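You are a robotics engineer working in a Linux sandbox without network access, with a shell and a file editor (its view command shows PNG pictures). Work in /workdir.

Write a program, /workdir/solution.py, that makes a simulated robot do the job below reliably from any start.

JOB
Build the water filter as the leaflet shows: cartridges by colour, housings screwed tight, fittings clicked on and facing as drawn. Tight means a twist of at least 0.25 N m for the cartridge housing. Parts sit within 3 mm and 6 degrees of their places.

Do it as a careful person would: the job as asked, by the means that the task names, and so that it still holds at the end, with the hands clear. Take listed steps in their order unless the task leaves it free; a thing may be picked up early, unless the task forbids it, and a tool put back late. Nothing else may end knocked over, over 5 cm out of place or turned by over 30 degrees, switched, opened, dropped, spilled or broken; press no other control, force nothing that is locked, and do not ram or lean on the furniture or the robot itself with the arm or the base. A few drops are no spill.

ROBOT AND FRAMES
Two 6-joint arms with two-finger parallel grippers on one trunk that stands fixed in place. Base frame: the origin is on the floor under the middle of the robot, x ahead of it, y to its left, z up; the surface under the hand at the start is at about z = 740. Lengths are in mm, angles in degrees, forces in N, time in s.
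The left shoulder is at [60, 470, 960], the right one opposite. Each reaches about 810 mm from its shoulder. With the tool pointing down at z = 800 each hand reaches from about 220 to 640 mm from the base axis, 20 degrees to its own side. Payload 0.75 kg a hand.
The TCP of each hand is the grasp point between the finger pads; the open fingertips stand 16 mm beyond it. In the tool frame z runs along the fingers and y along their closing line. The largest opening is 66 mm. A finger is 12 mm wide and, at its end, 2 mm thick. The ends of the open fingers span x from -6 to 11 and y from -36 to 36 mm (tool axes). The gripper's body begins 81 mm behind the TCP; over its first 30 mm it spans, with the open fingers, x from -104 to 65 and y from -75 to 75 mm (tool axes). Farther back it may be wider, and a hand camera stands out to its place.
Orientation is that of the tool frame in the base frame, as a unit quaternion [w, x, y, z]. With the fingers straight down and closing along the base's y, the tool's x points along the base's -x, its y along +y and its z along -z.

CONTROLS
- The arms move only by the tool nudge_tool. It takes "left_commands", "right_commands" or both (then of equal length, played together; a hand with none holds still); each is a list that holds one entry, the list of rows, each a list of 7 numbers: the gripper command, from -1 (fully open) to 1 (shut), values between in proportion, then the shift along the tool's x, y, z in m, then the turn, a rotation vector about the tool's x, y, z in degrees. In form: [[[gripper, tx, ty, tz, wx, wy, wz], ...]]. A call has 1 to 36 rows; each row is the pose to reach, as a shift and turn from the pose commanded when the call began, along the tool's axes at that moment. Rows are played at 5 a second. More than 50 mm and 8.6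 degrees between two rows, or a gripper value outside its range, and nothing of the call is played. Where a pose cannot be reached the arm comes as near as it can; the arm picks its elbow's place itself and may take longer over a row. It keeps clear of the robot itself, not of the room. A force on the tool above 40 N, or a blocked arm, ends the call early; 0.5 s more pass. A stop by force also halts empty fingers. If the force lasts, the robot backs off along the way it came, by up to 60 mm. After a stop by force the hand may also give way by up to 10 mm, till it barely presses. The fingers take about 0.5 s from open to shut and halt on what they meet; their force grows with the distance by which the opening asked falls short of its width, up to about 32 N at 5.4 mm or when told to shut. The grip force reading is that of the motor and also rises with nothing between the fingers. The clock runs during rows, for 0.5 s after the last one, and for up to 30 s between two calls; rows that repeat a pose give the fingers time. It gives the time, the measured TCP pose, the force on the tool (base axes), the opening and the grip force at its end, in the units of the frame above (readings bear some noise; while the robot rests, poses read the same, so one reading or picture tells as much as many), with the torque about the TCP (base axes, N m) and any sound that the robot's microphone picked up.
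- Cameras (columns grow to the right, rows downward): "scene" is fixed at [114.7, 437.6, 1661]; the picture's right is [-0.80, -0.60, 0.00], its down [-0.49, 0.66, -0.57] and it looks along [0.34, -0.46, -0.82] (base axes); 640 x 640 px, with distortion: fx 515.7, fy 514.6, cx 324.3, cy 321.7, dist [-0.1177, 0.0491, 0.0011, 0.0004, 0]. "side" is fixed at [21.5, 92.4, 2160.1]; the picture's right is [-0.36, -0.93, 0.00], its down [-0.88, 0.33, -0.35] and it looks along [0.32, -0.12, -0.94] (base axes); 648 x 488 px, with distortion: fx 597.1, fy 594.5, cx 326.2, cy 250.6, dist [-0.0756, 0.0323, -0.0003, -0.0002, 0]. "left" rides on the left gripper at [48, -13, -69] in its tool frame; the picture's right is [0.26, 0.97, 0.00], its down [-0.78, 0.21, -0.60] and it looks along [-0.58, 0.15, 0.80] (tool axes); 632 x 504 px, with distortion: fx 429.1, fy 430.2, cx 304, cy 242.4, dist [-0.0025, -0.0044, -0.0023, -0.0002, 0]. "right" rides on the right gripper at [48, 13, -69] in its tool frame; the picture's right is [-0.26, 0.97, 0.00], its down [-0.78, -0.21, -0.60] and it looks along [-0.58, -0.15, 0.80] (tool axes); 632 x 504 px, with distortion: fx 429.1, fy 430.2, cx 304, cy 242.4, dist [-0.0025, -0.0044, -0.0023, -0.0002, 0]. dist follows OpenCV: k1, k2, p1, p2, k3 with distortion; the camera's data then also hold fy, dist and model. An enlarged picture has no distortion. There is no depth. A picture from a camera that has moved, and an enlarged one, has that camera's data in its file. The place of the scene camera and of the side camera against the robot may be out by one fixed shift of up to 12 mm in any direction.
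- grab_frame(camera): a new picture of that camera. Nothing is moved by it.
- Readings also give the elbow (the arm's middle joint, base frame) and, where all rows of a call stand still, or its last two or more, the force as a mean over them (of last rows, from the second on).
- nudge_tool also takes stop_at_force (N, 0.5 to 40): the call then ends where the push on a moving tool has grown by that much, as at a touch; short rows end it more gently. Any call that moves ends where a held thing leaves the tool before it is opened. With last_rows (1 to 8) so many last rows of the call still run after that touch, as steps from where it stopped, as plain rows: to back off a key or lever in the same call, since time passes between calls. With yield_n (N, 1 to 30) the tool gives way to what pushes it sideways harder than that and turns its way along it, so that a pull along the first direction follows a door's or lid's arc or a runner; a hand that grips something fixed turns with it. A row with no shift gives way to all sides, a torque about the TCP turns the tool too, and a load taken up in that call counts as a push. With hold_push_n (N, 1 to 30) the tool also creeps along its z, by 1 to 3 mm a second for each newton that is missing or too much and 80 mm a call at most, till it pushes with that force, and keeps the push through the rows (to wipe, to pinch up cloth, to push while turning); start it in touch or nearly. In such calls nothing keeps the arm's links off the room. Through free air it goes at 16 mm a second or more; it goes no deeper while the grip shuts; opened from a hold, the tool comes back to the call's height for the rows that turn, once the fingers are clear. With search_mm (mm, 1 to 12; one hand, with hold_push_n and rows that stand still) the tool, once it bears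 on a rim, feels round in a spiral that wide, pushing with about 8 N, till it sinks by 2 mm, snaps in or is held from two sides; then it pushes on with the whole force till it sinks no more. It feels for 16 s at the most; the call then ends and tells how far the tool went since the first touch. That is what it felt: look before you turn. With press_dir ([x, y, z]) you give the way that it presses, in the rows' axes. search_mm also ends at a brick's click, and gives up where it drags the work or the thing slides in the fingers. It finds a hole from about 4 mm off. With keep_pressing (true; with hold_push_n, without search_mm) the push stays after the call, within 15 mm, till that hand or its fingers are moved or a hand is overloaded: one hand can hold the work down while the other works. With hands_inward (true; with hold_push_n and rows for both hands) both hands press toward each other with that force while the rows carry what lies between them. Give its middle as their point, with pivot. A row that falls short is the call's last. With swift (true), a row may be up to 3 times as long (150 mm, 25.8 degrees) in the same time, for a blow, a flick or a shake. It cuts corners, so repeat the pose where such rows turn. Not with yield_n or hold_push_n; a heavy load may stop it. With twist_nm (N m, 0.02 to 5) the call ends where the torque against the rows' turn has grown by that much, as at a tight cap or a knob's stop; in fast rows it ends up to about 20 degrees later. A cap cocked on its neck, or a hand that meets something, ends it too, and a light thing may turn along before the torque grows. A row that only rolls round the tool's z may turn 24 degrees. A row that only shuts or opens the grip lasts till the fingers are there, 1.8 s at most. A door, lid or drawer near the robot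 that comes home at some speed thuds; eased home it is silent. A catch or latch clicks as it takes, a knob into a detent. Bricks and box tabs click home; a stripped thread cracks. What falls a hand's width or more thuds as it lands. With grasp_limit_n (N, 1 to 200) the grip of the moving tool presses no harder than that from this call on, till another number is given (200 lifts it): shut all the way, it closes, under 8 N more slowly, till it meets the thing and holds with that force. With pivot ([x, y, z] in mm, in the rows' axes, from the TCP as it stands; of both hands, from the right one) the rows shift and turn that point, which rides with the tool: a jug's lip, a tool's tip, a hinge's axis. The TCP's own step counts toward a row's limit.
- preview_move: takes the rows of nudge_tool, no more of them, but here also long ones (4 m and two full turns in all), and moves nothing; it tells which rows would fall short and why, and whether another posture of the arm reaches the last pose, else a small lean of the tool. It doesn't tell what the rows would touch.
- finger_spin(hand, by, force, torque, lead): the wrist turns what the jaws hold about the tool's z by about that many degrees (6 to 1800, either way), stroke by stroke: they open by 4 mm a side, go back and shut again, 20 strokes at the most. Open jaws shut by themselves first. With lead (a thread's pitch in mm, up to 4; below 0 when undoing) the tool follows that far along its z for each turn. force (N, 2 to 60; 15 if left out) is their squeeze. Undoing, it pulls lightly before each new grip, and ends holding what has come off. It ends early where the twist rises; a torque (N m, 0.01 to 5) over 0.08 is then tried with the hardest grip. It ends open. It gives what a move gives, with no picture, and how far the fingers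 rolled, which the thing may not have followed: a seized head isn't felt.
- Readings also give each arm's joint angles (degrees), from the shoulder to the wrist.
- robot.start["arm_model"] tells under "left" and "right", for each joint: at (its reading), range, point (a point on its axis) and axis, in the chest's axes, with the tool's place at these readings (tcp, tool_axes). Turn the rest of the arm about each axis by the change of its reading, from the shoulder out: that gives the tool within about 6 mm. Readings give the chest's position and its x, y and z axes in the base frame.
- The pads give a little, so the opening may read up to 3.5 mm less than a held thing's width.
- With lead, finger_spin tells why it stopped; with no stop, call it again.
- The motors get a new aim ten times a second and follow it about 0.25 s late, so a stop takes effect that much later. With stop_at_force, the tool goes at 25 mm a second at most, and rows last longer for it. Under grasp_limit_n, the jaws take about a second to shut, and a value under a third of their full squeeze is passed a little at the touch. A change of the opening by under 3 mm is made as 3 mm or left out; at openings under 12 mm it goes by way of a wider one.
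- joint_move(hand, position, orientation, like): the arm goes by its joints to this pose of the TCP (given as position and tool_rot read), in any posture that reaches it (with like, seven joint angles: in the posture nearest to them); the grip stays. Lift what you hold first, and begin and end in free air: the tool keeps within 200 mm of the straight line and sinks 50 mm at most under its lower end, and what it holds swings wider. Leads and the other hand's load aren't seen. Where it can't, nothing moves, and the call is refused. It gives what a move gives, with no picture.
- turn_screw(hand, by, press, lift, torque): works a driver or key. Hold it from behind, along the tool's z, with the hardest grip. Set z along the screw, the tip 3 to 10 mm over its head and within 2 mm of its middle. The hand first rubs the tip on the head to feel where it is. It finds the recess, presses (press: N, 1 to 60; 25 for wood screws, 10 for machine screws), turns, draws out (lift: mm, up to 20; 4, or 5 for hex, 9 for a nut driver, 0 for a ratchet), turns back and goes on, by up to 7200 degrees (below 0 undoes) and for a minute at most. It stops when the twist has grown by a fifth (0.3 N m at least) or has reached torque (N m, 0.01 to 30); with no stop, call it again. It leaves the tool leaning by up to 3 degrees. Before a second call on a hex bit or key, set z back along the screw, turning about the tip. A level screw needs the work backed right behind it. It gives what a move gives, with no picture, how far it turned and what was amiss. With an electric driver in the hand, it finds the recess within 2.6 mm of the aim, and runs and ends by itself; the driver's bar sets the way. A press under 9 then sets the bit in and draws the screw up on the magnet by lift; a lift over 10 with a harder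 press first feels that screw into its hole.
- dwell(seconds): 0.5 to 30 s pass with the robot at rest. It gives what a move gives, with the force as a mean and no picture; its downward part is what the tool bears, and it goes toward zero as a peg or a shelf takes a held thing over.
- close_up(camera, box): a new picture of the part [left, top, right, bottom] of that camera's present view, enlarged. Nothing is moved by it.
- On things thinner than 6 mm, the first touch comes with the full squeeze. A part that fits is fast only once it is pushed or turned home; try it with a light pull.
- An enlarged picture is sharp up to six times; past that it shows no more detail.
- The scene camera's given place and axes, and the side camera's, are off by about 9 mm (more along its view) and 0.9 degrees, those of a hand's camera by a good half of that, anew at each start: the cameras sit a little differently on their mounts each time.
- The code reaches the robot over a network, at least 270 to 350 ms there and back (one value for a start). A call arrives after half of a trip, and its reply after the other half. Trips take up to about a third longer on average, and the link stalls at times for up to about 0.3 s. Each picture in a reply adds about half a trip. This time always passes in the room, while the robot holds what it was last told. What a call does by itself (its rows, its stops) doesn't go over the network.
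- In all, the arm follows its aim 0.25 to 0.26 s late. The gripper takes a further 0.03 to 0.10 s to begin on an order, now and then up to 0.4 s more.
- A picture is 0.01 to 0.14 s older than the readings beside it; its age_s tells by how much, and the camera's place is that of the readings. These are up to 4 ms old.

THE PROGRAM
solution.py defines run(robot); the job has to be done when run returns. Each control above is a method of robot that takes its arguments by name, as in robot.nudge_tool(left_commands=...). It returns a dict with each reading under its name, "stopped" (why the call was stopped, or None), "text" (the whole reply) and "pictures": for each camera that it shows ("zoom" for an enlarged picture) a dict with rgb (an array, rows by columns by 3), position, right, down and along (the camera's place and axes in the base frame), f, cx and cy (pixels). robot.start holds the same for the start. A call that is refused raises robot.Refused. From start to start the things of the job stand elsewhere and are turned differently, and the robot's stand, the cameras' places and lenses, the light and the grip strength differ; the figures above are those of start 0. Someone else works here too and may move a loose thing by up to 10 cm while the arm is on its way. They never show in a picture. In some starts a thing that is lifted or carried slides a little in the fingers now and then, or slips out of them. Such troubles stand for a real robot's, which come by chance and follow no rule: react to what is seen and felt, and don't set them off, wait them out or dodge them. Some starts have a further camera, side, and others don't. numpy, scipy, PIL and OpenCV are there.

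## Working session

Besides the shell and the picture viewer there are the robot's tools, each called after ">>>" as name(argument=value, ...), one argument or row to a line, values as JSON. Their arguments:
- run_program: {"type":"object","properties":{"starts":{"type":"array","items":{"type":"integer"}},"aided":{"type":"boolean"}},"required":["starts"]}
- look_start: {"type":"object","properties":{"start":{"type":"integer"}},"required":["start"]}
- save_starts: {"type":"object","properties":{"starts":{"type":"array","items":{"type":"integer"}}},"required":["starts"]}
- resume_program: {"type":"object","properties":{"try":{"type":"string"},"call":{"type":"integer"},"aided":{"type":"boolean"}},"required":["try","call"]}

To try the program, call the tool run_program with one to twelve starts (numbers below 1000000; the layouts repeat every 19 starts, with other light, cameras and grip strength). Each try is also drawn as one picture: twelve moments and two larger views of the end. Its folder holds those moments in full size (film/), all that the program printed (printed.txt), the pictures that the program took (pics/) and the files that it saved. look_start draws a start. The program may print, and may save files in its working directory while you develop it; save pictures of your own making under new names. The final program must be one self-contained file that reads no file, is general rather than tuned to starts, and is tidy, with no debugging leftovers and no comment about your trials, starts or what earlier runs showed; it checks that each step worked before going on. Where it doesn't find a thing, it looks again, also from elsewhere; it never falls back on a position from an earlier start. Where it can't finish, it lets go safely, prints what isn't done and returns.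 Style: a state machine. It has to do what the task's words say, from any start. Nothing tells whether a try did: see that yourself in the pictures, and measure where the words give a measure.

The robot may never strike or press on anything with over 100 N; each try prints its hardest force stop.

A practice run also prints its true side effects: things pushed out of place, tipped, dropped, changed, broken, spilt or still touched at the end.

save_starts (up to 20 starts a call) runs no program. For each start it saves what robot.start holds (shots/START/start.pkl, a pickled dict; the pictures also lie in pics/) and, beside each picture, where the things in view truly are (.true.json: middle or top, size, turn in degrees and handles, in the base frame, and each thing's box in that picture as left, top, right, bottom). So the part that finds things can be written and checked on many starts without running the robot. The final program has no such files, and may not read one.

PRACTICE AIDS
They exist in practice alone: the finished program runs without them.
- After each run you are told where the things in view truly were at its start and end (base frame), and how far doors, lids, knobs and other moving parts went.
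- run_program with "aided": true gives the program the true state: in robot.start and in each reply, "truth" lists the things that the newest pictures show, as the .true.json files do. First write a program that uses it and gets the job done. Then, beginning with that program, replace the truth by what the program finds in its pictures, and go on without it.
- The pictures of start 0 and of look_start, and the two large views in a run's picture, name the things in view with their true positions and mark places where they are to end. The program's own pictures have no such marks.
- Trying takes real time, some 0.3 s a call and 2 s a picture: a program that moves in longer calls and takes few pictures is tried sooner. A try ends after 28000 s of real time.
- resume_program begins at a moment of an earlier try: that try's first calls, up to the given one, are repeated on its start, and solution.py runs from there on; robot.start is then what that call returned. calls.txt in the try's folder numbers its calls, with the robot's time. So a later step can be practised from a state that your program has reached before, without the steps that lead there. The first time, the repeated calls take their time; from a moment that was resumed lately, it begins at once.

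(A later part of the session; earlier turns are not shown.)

>>> run_program(
  starts=[115,116,117,118,119,120,121,122],
  aided=true,
)

```text
start 115: the program ran to its end; ended at 2821 s after 1188 calls; force stops 0; side effects: none; picture: runs/059_start115/film.png
truly, at the start (base frame, mm): water filter base middle [475.0, -112.0, 770.0], turned -86.0 degrees; housing seal middle [562.0, 333.0, 766.0], turned -103.0 degrees; sediment cartridge middle [334.0, 100.0, 782.0], turned 41.0 degrees; cartridge plug middle [616.0, 71.0, 750.0], turned 173.0 degrees; housing seal middle [547.0, 267.0, 766.0], turned -103.0 degrees; carbon cartridge middle [278.0, 32.0, 782.0], turned -9.0 degrees; cartridge plug middle [395.0, 271.0, 750.0], turned 67.0 degrees; housing seal middle [531.0, 201.0, 766.0], turned -103.0 degrees; resin cartridge middle [367.0, 174.0, 782.0], turned -112.0 degrees; cartridge plug middle [351.0, -23.0, 750.0], turned -143.0 degrees; inlet strainer middle [307.0, 203.0, 751.0], turned -156.0 degrees; chrome collar middle [320.0, -436.0, 744.0], turned 66.0 degrees; chrome collar middle [290.0, -268.0, 744.0], turned -60.0 degrees; cartridge housing middle [603.0, -371.0, 768.0], turned -92.0 degrees; cartridge housing middle [655.0, -497.0, 768.0], turned -160.0 degrees; cartridge housing middle [502.0, -347.0, 796.0], turned -96.0 degrees
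truly, at the end (base frame, mm): water filter base middle [469.0, -117.0, 770.0], turned -86.0 degrees; housing seal middle [469.0, -118.0, 772.0], turned -71.0 degrees; sediment cartridge middle [463.0, -33.0, 827.0], turned 23.0 degrees; cartridge plug middle [474.0, -200.0, 870.0], turned 17.0 degrees; housing seal middle [463.0, -33.0, 772.0], turned -88.0 degrees; carbon cartridge middle [468.0, -117.0, 827.0], turned 18.0 degrees; cartridge plug middle [469.0, -117.0, 870.0], turned 121.0 degrees; housing seal middle [475.0, -201.0, 772.0], turned 56.0 degrees; resin cartridge middle [474.0, -200.0, 827.0], turned -101.0 degrees; cartridge plug middle [463.0, -33.0, 870.0], turned 179.0 degrees; inlet strainer middle [487.0, 37.0, 783.0], turned 1.0 degrees; chrome collar middle [450.0, -270.0, 774.0], turned -146.0 degrees; chrome collar middle [509.0, -266.0, 774.0], turned 90.0 degrees; cartridge housing middle [475.0, -201.0, 831.0], turned -63.0 degrees; cartridge housing middle [469.0, -117.0, 831.0], turned -174.0 degrees; cartridge housing middle [462.0, -33.0, 831.0], turned -68.0 degrees
A housing is tight with 0.73 N m.
A housing is tight with 0.53 N m.
A housing is tight with 0.44 N m.
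Setback: stopped in row 8 (left hand): the held thing left the tool; the commanded pose is now the measured one.
The elbow has clicked on, 0.4 degrees off its line.
The gauge has clicked on, 1.3 degrees off its line.
The faucet has clicked on, 0.3 degrees off its line.
The water filter is built.
seated 19 of 19 calls 1188

start 116: the program ran to its end; ended at 3114 s after 1321 calls; force stops 0; side effects: none; picture: runs/059_start116/film.png
truly, at the start (base frame, mm): water filter base middle [540.0, 0.0, 770.0], turned -90.0 degrees; housing seal middle [589.0, 420.0, 766.0], turned -70.0 degrees; sediment cartridge middle [448.0, 234.0, 782.0], turned 110.0 degrees; cartridge plug middle [350.0, 323.0, 750.0], turned 119.0 degrees; housing seal middle [612.0, 356.0, 766.0], turned -70.0 degrees; carbon cartridge middle [336.0, 159.0, 782.0], turned 112.0 degrees; cartridge plug middle [420.0, 436.0, 750.0], turned 4.0 degrees; housing seal middle [635.0, 292.0, 766.0], turned -70.0 degrees; resin cartridge middle [330.0, 401.0, 782.0], turned 150.0 degrees; cartridge plug middle [387.0, 104.0, 750.0], turned 102.0 degrees; inlet strainer middle [415.0, 306.0, 751.0], turned -17.0 degrees; chrome collar middle [323.0, -59.0, 744.0], turned -80.0 degrees; chrome collar middle [415.0, -89.0, 744.0], turned 157.0 degrees; cartridge housing middle [603.0, -257.0, 768.0], turned 78.0 degrees; cartridge housing middle [653.0, -423.0, 768.0], turned -179.0 degrees; cartridge housing middle [501.0, -232.0, 768.0], turned -11.0 degrees
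truly, at the end (base frame, mm): water filter base middle [537.0, 0.0, 770.0], turned -88.0 degrees; housing seal middle [540.0, -84.0, 772.0], turned -68.0 degrees; sediment cartridge middle [540.0, -84.0, 827.0], turned -11.0 degrees; cartridge plug middle [534.0, 85.0, 870.0], turned -161.0 degrees; housing seal middle [537.0, 0.0, 772.0], turned -51.0 degrees; carbon cartridge middle [537.0, 0.0, 827.0], turned -166.0 degrees; cartridge plug middle [540.0, -83.0, 870.0], turned -165.0 degrees; housing seal middle [534.0, 84.0, 772.0], turned -77.0 degrees; resin cartridge middle [534.0, 84.0, 827.0], turned -129.0 degrees; cartridge plug middle [536.0, 1.0, 870.0], turned -167.0 degrees; inlet strainer middle [499.0, -134.0, 778.0], turned 29.0 degrees; chrome collar middle [323.0, -59.0, 744.0], turned -80.0 degrees; chrome collar middle [415.0, -89.0, 744.0], turned 157.0 degrees; cartridge housing middle [534.0, 84.0, 831.0], turned 164.0 degrees; cartridge housing middle [537.0, 0.0, 831.0], turned 176.0 degrees; cartridge housing middle [540.0, -84.0, 831.0], turned -126.0 degrees
Setback: the base is not seen.
A housing is tight with 0.62 N m.
A housing is tight with 1.04 N m.
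A housing is tight with 0.97 N m.
Setback: the hand is held up.
Setback: the hand is held up.
Setback: the hand is held up.
Setback: the strainer does not sit right.
Setback: the hand is held up.
Setback: the hand is held up.
Setback: the hand is held up.
Setback: the strainer does not sit right.
Setback: the fingers missed the strainer.
Setback: the strainer does not sit right.
Not done: step 6: strainer, step 7: gauge, step 7: elbow, step 8: collar, step 8: collar, step 9: cap, step 9: faucet.
seated 12 of 19 calls 1321

start 117: the program ran to its end; ended at 4383 s after 1846 calls; force stops 0; side effects: none; picture: runs/059_start117/film.png
truly, at the start (base frame, mm): water filter base middle [540.0, 50.0, 770.0], turned -90.0 degrees; housing seal middle [564.0, 426.0, 766.0], turned -92.0 degrees; sediment cartridge middle [386.0, 279.0, 782.0], turned -96.0 degrees; cartridge plug middle [633.0, 529.0, 750.0], turned 112.0 degrees; housing seal middle [562.0, 358.0, 766.0], turned -92.0 degrees; carbon cartridge middle [380.0, 121.0, 782.0], turned -83.0 degrees; cartridge plug middle [323.0, 395.0, 750.0], turned 0.0 degrees; housing seal middle [560.0, 290.0, 766.0], turned -92.0 degrees; resin cartridge middle [423.0, 350.0, 782.0], turned -30.0 degrees; cartridge plug middle [437.0, 188.0, 750.0], turned 31.0 degrees; inlet strainer middle [417.0, 451.0, 751.0], turned -6.0 degrees; chrome collar middle [315.0, -30.0, 744.0], turned 29.0 degrees; chrome collar middle [346.0, -254.0, 744.0], turned 80.0 degrees; cartridge housing middle [671.0, -147.0, 768.0], turned -76.0 degrees; cartridge housing middle [675.0, -308.0, 768.0], turned 157.0 degrees; cartridge housing middle [520.0, -209.0, 768.0], turned -35.0 degrees
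truly, at the end (base frame, mm): water filter base middle [537.0, 47.0, 770.0], turned -91.0 degrees; housing seal middle [536.0, -36.0, 772.0], turned -26.0 degrees; sediment cartridge middle [537.0, 132.0, 827.0], turned -137.0 degrees; cartridge plug middle [537.0, 132.0, 870.0], turned 45.0 degrees; housing seal middle [537.0, 47.0, 772.0], turned -84.0 degrees; carbon cartridge middle [537.0, 47.0, 827.0], turned 177.0 degrees; housing seal middle [537.0, 131.0, 772.0], turned -164.0 degrees; resin cartridge middle [537.0, -36.0, 827.0], turned -168.0 degrees; cartridge plug middle [537.0, 47.0, 870.0], turned 92.0 degrees; inlet strainer middle [569.0, 199.0, 783.0], turned -179.0 degrees; chrome collar middle [506.0, -104.0, 774.0], turned 137.0 degrees; chrome collar middle [566.0, -105.0, 774.0], turned -147.0 degrees; cartridge housing middle [538.0, 131.0, 831.0], turned -84.0 degrees; cartridge housing middle [536.0, -37.0, 831.0], turned 162.0 degrees; cartridge housing middle [537.0, 47.0, 831.0], turned 172.0 degrees; inlet elbow middle [568.0, 207.0, 792.0], turned -91.0 degrees
A housing is tight with 0.91 N m.
A housing is tight with 0.65 N m.
A housing is tight with 0.40 N m.
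Setback: the strainer is not where it was.
The elbow has clicked on, 0.2 degrees off its line.
The gauge has clicked on, 0.0 degrees off its line.
Setback: the hand is held up.
Setback: the hand is held up.
Setback: the faucet does not go on.
Setback: the faucet is not on its pin.
Setback: the faucet is not on its pin.
Setback: the faucet is not found.
Setback: the faucet is not found.
Setback: the faucet is not found.
Setback: the faucet is not found.
Setback: the faucet is not found.
Not done: step 9: faucet, step 9: cap.
seated 17 of 19 calls 1846

start 118: the program ran to its end; ended at 2733 s after 1080 calls; force stops 0; side effects: none; picture: runs/059_start118/film.png
truly, at the start (base frame, mm): water filter base middle [490.0, -200.0, 770.0], turned -90.0 degrees; housing seal middle [521.0, 242.0, 766.0], turned -90.0 degrees; sediment cartridge middle [298.0, 69.0, 782.0], turned 114.0 degrees; cartridge plug middle [601.0, 107.0, 750.0], turned -84.0 degrees; housing seal middle [521.0, 174.0, 766.0], turned -90.0 degrees; carbon cartridge middle [315.0, -26.0, 782.0], turned -178.0 degrees; cartridge plug middle [371.0, 220.0, 750.0], turned 22.0 degrees; housing seal middle [521.0, 106.0, 766.0], turned -90.0 degrees; resin cartridge middle [369.0, 92.0, 782.0], turned -80.0 degrees; cartridge plug middle [347.0, 145.0, 750.0], turned 102.0 degrees; inlet strainer middle [637.0, 21.0, 751.0], turned 43.0 degrees; chrome collar middle [433.0, -644.0, 744.0], turned -147.0 degrees; chrome collar middle [587.0, -279.0, 744.0], turned 170.0 degrees; cartridge housing middle [648.0, -446.0, 768.0], turned 76.0 degrees; cartridge housing middle [668.0, -546.0, 768.0], turned -152.0 degrees; cartridge housing middle [463.0, -435.0, 796.0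], turned -71.0 degrees
truly, at the end (base frame, mm): water filter base middle [487.0, -201.0, 770.0], turned -91.0 degrees; housing seal middle [488.0, -117.0, 772.0], turned -80.0 degrees; sediment cartridge middle [488.0, -117.0, 827.0], turned 83.0 degrees; cartridge plug middle [486.0, -284.0, 870.0], turned 36.0 degrees; housing seal middle [487.0, -201.0, 772.0], turned -77.0 degrees; carbon cartridge middle [487.0, -201.0, 827.0], turned -118.0 degrees; cartridge plug middle [487.0, -201.0, 870.0], turned -159.0 degrees; housing seal middle [486.0, -285.0, 772.0], turned -44.0 degrees; resin cartridge middle [486.0, -285.0, 827.0], turned -100.0 degrees; cartridge plug middle [488.0, -117.0, 870.0], turned 81.0 degrees; inlet strainer middle [518.0, -50.0, 783.0], turned 56.0 degrees; chrome collar middle [516.0, -353.0, 774.0], turned -107.0 degrees; chrome collar middle [455.0, -353.0, 774.0], turned 110.0 degrees; cartridge housing middle [487.0, -201.0, 831.0], turned -176.0 degrees; cartridge housing middle [486.0, -285.0, 831.0], turned -128.0 degrees; cartridge housing middle [488.0, -117.0, 831.0], turned 132.0 degrees
Setback: the plug is not where it was.
A housing is tight with 0.54 N m.
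A housing is tight with 0.59 N m.
A housing is tight with 0.52 N m.
The elbow has clicked on, 0.8 degrees off its line.
The gauge has clicked on, 0.3 degrees off its line.
The faucet has clicked on, 0.1 degrees off its line.
Setback: the cap is not where it was.
The water filter is built.
seated 19 of 19 calls 1080

start 119: the program ran to its end; ended at 2657 s after 1077 calls; force stops 0; side effects: none; picture: runs/059_start119/film.png
truly, at the start (base frame, mm): water filter base middle [583.0, -162.0, 770.0], turned 90.0 degrees; housing seal middle [593.0, 283.0, 766.0], turned -75.0 degrees; sediment cartridge middle [320.0, 103.0, 782.0], turned 86.0 degrees; cartridge plug middle [316.0, 166.0, 750.0], turned 147.0 degrees; housing seal middle [611.0, 218.0, 766.0], turned -75.0 degrees; carbon cartridge middle [423.0, 27.0, 782.0], turned -97.0 degrees; cartridge plug middle [414.0, 210.0, 750.0], turned 96.0 degrees; housing seal middle [628.0, 152.0, 766.0], turned -75.0 degrees; resin cartridge middle [302.0, 232.0, 782.0], turned 177.0 degrees; cartridge plug middle [488.0, -103.0, 750.0], turned 169.0 degrees; inlet strainer middle [426.0, -97.0, 751.0], turned -122.0 degrees; chrome collar middle [478.0, -261.0, 744.0], turned 57.0 degrees; chrome collar middle [361.0, -176.0, 744.0], turned -149.0 degrees; cartridge housing middle [691.0, -410.0, 796.0], turned -88.0 degrees; cartridge housing middle [662.0, -534.0, 768.0], turned -150.0 degrees; cartridge housing middle [596.0, -430.0, 796.0], turned -87.0 degrees
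truly, at the end (base frame, mm): water filter base middle [580.0, -162.0, 770.0], turned 91.0 degrees; housing seal middle [578.0, -78.0, 772.0], turned -58.0 degrees; sediment cartridge middle [582.0, -246.0, 827.0], turned 56.0 degrees; cartridge plug middle [580.0, -161.0, 870.0], turned 127.0 degrees; housing seal middle [580.0, -161.0, 772.0], turned -89.0 degrees; carbon cartridge middle [580.0, -162.0, 827.0], turned -105.0 degrees; housing seal middle [582.0, -245.0, 772.0], turned -24.0 degrees; resin cartridge middle [578.0, -78.0, 827.0], turned -71.0 degrees; cartridge plug middle [578.0, -78.0, 870.0], turned -120.0 degrees; inlet strainer middle [554.0, -314.0, 783.0], turned -111.0 degrees; chrome collar middle [546.0, -10.0, 774.0], turned 138.0 degrees; chrome collar middle [606.0, -9.0, 774.0], turned -127.0 degrees; cartridge housing middle [580.0, -162.0, 831.0], turned -63.0 degrees; cartridge housing middle [582.0, -246.0, 831.0], turned -99.0 degrees; cartridge housing middle [578.0, -78.0, 831.0], turned -150.0 degrees; inlet elbow middle [554.0, -323.0, 792.0], turned 92.0 degrees
A housing is tight with 0.84 N m.
A housing is tight with 0.57 N m.
A housing is tight with 1.18 N m.
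The gauge has clicked on, 0.3 degrees off its line.
The elbow has clicked on, 0.0 degrees off its line.
The faucet has clicked on, 0.8 degrees off its line.
The water filter is built.
seated 19 of 19 calls 1077

start 120: the program ran to its end; ended at 3498 s after 1282 calls; force stops 0; side effects: none; picture: runs/059_start120/film.png
truly, at the start (base frame, mm): water filter base middle [484.0, -99.0, 770.0], turned -90.0 degrees; housing seal middle [550.0, 308.0, 766.0], turned -95.0 degrees; sediment cartridge middle [353.0, 206.0, 782.0], turned 94.0 degrees; cartridge plug middle [337.0, 133.0, 750.0], turned 45.0 degrees; housing seal middle [544.0, 240.0, 766.0], turned -95.0 degrees; carbon cartridge middle [363.0, 71.0, 782.0], turned -160.0 degrees; cartridge plug middle [647.0, 249.0, 750.0], turned -17.0 degrees; housing seal middle [538.0, 172.0, 766.0], turned -95.0 degrees; resin cartridge middle [356.0, 278.0, 782.0], turned 144.0 degrees; cartridge plug middle [290.0, 101.0, 750.0], turned -64.0 degrees; inlet strainer middle [289.0, 6.0, 751.0], turned -154.0 degrees; chrome collar middle [593.0, -207.0, 744.0], turned 110.0 degrees; chrome collar middle [264.0, -154.0, 744.0], turned -46.0 degrees; cartridge housing middle [595.0, -316.0, 796.0], turned -67.0 degrees; cartridge housing middle [629.0, -432.0, 768.0], turned 162.0 degrees; cartridge housing middle [473.0, -345.0, 796.0], turned -92.0 degrees
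truly, at the end (base frame, mm): water filter base middle [484.0, -99.0, 770.0], turned -90.0 degrees; housing seal middle [484.0, -183.0, 772.0], turned 28.0 degrees; sediment cartridge middle [482.0, -53.0, 832.0], turned 47.0 degrees; cartridge plug middle [483.0, -13.0, 811.0], turned 116.0 degrees; housing seal middle [484.0, -15.0, 772.0], turned -24.0 degrees; carbon cartridge middle [484.0, -102.0, 829.0], turned -130.0 degrees; cartridge plug middle [647.0, 249.0, 750.0], turned -17.0 degrees; housing seal middle [483.0, -99.0, 772.0], turned -47.0 degrees; resin cartridge middle [484.0, -183.0, 827.0], turned -16.0 degrees; cartridge plug middle [477.0, -73.0, 870.0], turned -130.0 degrees; inlet strainer middle [289.0, 6.0, 751.0], turned -154.0 degrees; chrome collar middle [593.0, -207.0, 744.0], turned 110.0 degrees; chrome collar middle [264.0, -154.0, 744.0], turned -46.0 degrees; cartridge housing middle [595.0, -316.0, 796.0], turned -67.0 degrees; cartridge housing middle [629.0, -432.0, 768.0], turned 162.0 degrees; cartridge housing middle [473.0, -345.0, 796.0], turned -92.0 degrees
Setback: the fingers missed the seal.
Setback: the plug does not sit right.
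Setback: the plug is not found.
Setback: the plug is not found.
Setback: the plug is not found.
Setback: the plug does not sit right.
Setback: the plug is not found.
Setback: the plug is not found.
Setback: the plug is not found.
Setback: the plug is not found.
Setback: the plug is not found.
Not done: step 4: plug, step 4: plug, step 4: plug, step 5: housing, step 5: housing, step 5: housing, step 6: strainer, step 7: elbow, step 7: gauge, step 8: collar, step 8: collar, step 9: faucet, step 9: cap.
seated 6 of 19 calls 1282

start 121: the program ran to its end; ended at 2729 s after 1181 calls; force stops 0; side effects: none; picture: runs/059_start121/film.png
truly, at the start (base frame, mm): water filter base middle [490.0, -200.0, 770.0], turned -90.0 degrees; housing seal middle [525.0, 243.0, 766.0], turned -84.0 degrees; sediment cartridge middle [271.0, 18.0, 782.0], turned -65.0 degrees; cartridge plug middle [302.0, 131.0, 750.0], turned -137.0 degrees; housing seal middle [532.0, 175.0, 766.0], turned -84.0 degrees; carbon cartridge middle [343.0, -26.0, 782.0], turned 10.0 degrees; cartridge plug middle [308.0, 78.0, 750.0], turned -137.0 degrees; housing seal middle [540.0, 108.0, 766.0], turned -84.0 degrees; resin cartridge middle [390.0, 51.0, 782.0], turned 155.0 degrees; cartridge plug middle [349.0, 192.0, 750.0], turned -136.0 degrees; inlet strainer middle [391.0, -18.0, 751.0], turned 99.0 degrees; chrome collar middle [378.0, -265.0, 744.0], turned -69.0 degrees; chrome collar middle [387.0, -189.0, 744.0], turned 39.0 degrees; cartridge housing middle [668.0, -453.0, 768.0], turned -110.0 degrees; cartridge housing middle [470.0, -647.0, 768.0], turned 123.0 degrees; cartridge housing middle [445.0, -448.0, 768.0], turned -176.0 degrees
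truly, at the end (base frame, mm): water filter base middle [484.0, -202.0, 770.0], turned -91.0 degrees; housing seal middle [484.0, -118.0, 772.0], turned -27.0 degrees; sediment cartridge middle [485.0, -117.0, 827.0], turned -47.0 degrees; cartridge plug middle [483.0, -201.0, 870.0], turned -158.0 degrees; housing seal middle [482.0, -286.0, 772.0], turned -51.0 degrees; carbon cartridge middle [483.0, -201.0, 827.0], turned -62.0 degrees; cartridge plug middle [484.0, -117.0, 870.0], turned -168.0 degrees; housing seal middle [483.0, -202.0, 772.0], turned -133.0 degrees; resin cartridge middle [482.0, -285.0, 827.0], turned 176.0 degrees; cartridge plug middle [482.0, -285.0, 870.0], turned -136.0 degrees; inlet strainer middle [516.0, -50.0, 783.0], turned 134.0 degrees; chrome collar middle [451.0, -353.0, 774.0], turned 45.0 degrees; chrome collar middle [511.0, -354.0, 774.0], turned 110.0 degrees; cartridge housing middle [484.0, -202.0, 831.0], turned 170.0 degrees; cartridge housing middle [485.0, -118.0, 831.0], turned 168.0 degrees; cartridge housing middle [482.0, -286.0, 831.0], turned -49.0 degrees
Setback: the seal sits badly in the fingers.
Setback: the hand is held up.
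A housing is tight with 0.58 N m.
A housing is tight with 0.84 N m.
A housing is tight with 0.54 N m.
Setback: the elbow is not where it was.
The elbow has clicked on, 0.6 degrees off its line.
The gauge has clicked on, 0.4 degrees off its line.
The faucet has clicked on, 0.4 degrees off its line.
The water filter is built.
seated 19 of 19 calls 1181

start 122: the program ran to its end; ended at 2295 s after 954 calls; force stops 0; side effects: none; picture: runs/059_start122/film.png
truly, at the start (base frame, mm): water filter base middle [490.0, 0.0, 770.0], turned -90.0 degrees; housing seal middle [530.0, 400.0, 766.0], turned -87.0 degrees; sediment cartridge middle [283.0, 218.0, 782.0], turned -47.0 degrees; cartridge plug middle [505.0, 475.0, 750.0], turned 99.0 degrees; housing seal middle [533.0, 332.0, 766.0], turned -87.0 degrees; carbon cartridge middle [365.0, 133.0, 782.0], turned 51.0 degrees; cartridge plug middle [359.0, 456.0, 750.0], turned 101.0 degrees; housing seal middle [536.0, 264.0, 766.0], turned -87.0 degrees; resin cartridge middle [392.0, 316.0, 782.0], turned -93.0 degrees; cartridge plug middle [732.0, 392.0, 750.0], turned -20.0 degrees; inlet strainer middle [308.0, 48.0, 751.0], turned 114.0 degrees; chrome collar middle [359.0, 62.0, 744.0], turned 94.0 degrees; chrome collar middle [356.0, -434.0, 744.0], turned -122.0 degrees; cartridge housing middle [564.0, -252.0, 768.0], turned -19.0 degrees; cartridge housing middle [583.0, -398.0, 768.0], turned 106.0 degrees; cartridge housing middle [390.0, -226.0, 796.0], turned -90.0 degrees
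truly, at the end (base frame, mm): water filter base middle [489.0, -1.0, 770.0], turned -90.0 degrees; housing seal middle [489.0, -1.0, 772.0], turned -69.0 degrees; sediment cartridge middle [489.0, 82.0, 827.0], turned 13.0 degrees; cartridge plug middle [489.0, -1.0, 870.0], turned -123.0 degrees; housing seal middle [489.0, 83.0, 772.0], turned -88.0 degrees; carbon cartridge middle [489.0, -1.0, 827.0], turned -131.0 degrees; cartridge plug middle [489.0, 83.0, 870.0], turned -8.0 degrees; housing seal middle [488.0, -85.0, 772.0], turned -58.0 degrees; resin cartridge middle [489.0, -85.0, 827.0], turned -74.0 degrees; cartridge plug middle [490.0, -85.0, 870.0], turned -70.0 degrees; inlet strainer middle [519.0, 151.0, 783.0], turned 124.0 degrees; chrome collar middle [459.0, -153.0, 774.0], turned 84.0 degrees; chrome collar middle [518.0, -153.0, 774.0], turned 59.0 degrees; cartridge housing middle [489.0, -85.0, 831.0], turned -109.0 degrees; cartridge housing middle [489.0, 83.0, 831.0], turned -178.0 degrees; cartridge housing middle [489.0, -1.0, 831.0], turned -47.0 degrees
A housing is tight with 0.44 N m.
A housing is tight with 0.84 N m.
A housing is tight with 0.74 N m.
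The elbow has clicked on, 0.2 degrees off its line.
The gauge has clicked on, 0.3 degrees off its line.
The faucet has clicked on, 0.4 degrees off its line.
The water filter is built.
seated 19 of 19 calls 954
```

```bash
cd /workdir
cat dev/lg.sh dev/sm.sh dev/tr.sh; grep -E "ACCEPT|TRANSFER|MISHAP|SEARCH" runs/059_start120/log.txt | cut -c1-200
```

```text
#!/bin/bash
# lg.sh RUN FROM TO [grep -v pattern]
awk -v a=$2 -v b=$3 '$1>=a && $1<=b' /workdir/runs/$1*/log.txt | sed 's/  */ /g;s/\[ /[/g;s/ \]/]/g;s/-0\. /0 /g;s/-0\.\]/0]/g' | grep -v "${4:-cpu}" | cut -d' ' -f2,4- | cut -c1-210
#!/bin/bash
# sm.sh RUNPREFIX : summary of mishaps, presses and audit
for d in /workdir/runs/$1*/; do echo == $(basename $d) $(grep -h END $d/log.txt) "seal presses $(grep -c pressed $d/log.txt)" "transfers $(grep -c TRANSFER $d/log.txt)"; grep -h "MISHAP\|topped\|Error\|thud\|crack" $d/log.txt | sed 's/  */ /g' | cut -c1-120; grep -h AUDIT $d/log.txt | sed 's/[][]/ /g' | awk '{printf "%s q%s d%.1f z%s yaw %s | ", $4, substr($5,2), sqrt($7*$7+$8*$8), $9, $12} END {print ""}'; done
#!/bin/bash
# tr.sh RUN : troubles, finds, mishaps and transfers in short
grep -h "TROUBLE\|  find\|MISHAP\|TRANSFER\|GIVEUP" /workdir/runs/$1*/log.txt | sed 's/  */ /g;s/^ //;s/\[ /[/g;s/\.0,/,/g;s/\.0\]/]/g;s/TRANSFER //' | cut -d' ' -f1,3- | cut -c1-${2:-120} | awk '{k=$2 $3 $4 $5 $6 $7; if(k!=last && k!=l2) print; l2=last; last=k}'
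  70   200 TRANSFER seal left from [540. 241. 766.] tilt 0 at 1 lean 20 w 6 -> SEAT [480. -15. 789.] tilt 0 lean 20 cost 1.2
 104   283 ACCEPT seal [ 3.4 -1.8 -0.3] z 772.0 tilt 0 yaw -24.0
 104   283 TRANSFER seal left from [533. 173. 767.] tilt 0 at 1 lean 40 w 6 -> SEAT [481. -97. 789.] tilt 0 lean 40 cost 3.5
 135   359 ACCEPT seal [ 4.2 -0.4 -0.3] z 772.0 tilt 0 yaw -47.0
 135   359 TRANSFER seal left from [545. 309. 766.] tilt 0 at 1 lean 15 w 6 -> table [368. -64. 743.] tilt 0 lean 15 cost 6.4
 153   405 TRANSFER seal right from [369. -66. 743.] tilt 0 at 5 lean 0 w 6 -> SEAT [ 479. -182.  789.] tilt 0 lean 0 cost 3.1
 162   433 MISHAP pick the fingers missed the seal
 171   454 SEARCH
 179   474 TRANSFER seal right from [278. -55. 743.] tilt 0 at 2 lean 0 w 6 -> SEAT [ 480. -183.  789.] tilt 0 lean 0 cost 1.6
 209   532 ACCEPT seal [ 3.9  0.4 -0.3] z 772.0 tilt 0 yaw 28.0
 209   532 TRANSFER sediment left from [348. 207. 783.] tilt 0 at 68 lean 25 w 36 -> SEAT [480. -15. 785.] tilt 0 lean 25 cost 0.6
 232   579 ACCEPT sediment [4.  0.2 0. ] z 827.0 tilt 0 yaw 64.0
 232   579 TRANSFER carbon right from [360.  72. 782.] tilt 0 at 68 lean 20 w 36 -> SEAT [480. -99. 785.] tilt 0 lean 20 cost 0.3
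 258   635 ACCEPT carbon [4.  0.2 0. ] z 827.0 tilt 0 yaw -130.0
 258   635 TRANSFER resin left from [351. 279. 783.] tilt 0 at 68 lean 10 w 36 -> table [384. -24. 739.] tilt 0 lean 10 cost 3.1
 275   682 TRANSFER resin right from [384. -25. 782.] tilt 0 at 68 lean 0 w 36 -> SEAT [ 480. -183.  785.] tilt 0 lean 0 cost 0.0
 298   736 ACCEPT resin [ 3.9  0.2 -0. ] z 827.0 tilt 0 yaw -16.0
 298   736 TRANSFER plug right from [286. 102. 750.] tilt 0 at 17 lean 15 w 22.8 -> SEAT [480. -15. 860.] tilt 0 lean 15 cost 0.8
 341   833 MISHAP check the plug does not sit right
 347   851 SEARCH
 356   878 SEARCH
 422  1079 MISHAP search the plug is not found
 428  1106 TRANSFER faucet right from [ 286. -432.  751.] tilt 96 at 16 lean 46 w 32.0 -> STAND [ 450. -429.  750.] tilt 0 lean 50 cost 9.3
 464  1204 SEARCH
 472  1228 SEARCH
 537  1417 MISHAP search the plug is not found
 543  1442 SEARCH
 632  1656 MISHAP search the plug is not found
 638  1700 SEARCH
 734  1948 TRANSFER plug left from [333. 132. 750.] tilt 0 at 16 lean 25 w 22.8 -> SEAT [480. -15. 860.] tilt 0 lean 25 cost 1.1
 764  2034 MISHAP check the plug does not sit right
 770  2052 SEARCH
 866  2291 MISHAP search the plug is not found
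 872  2335 SEARCH
 969  2585 MISHAP search the plug is not found
 975  2630 SEARCH
1070  2868 MISHAP search the plug is not found
1076  2912 SEARCH
1173  3162 MISHAP search the plug is not found
1179  3206 SEARCH
1274  3444 MISHAP search the plug is not found
```

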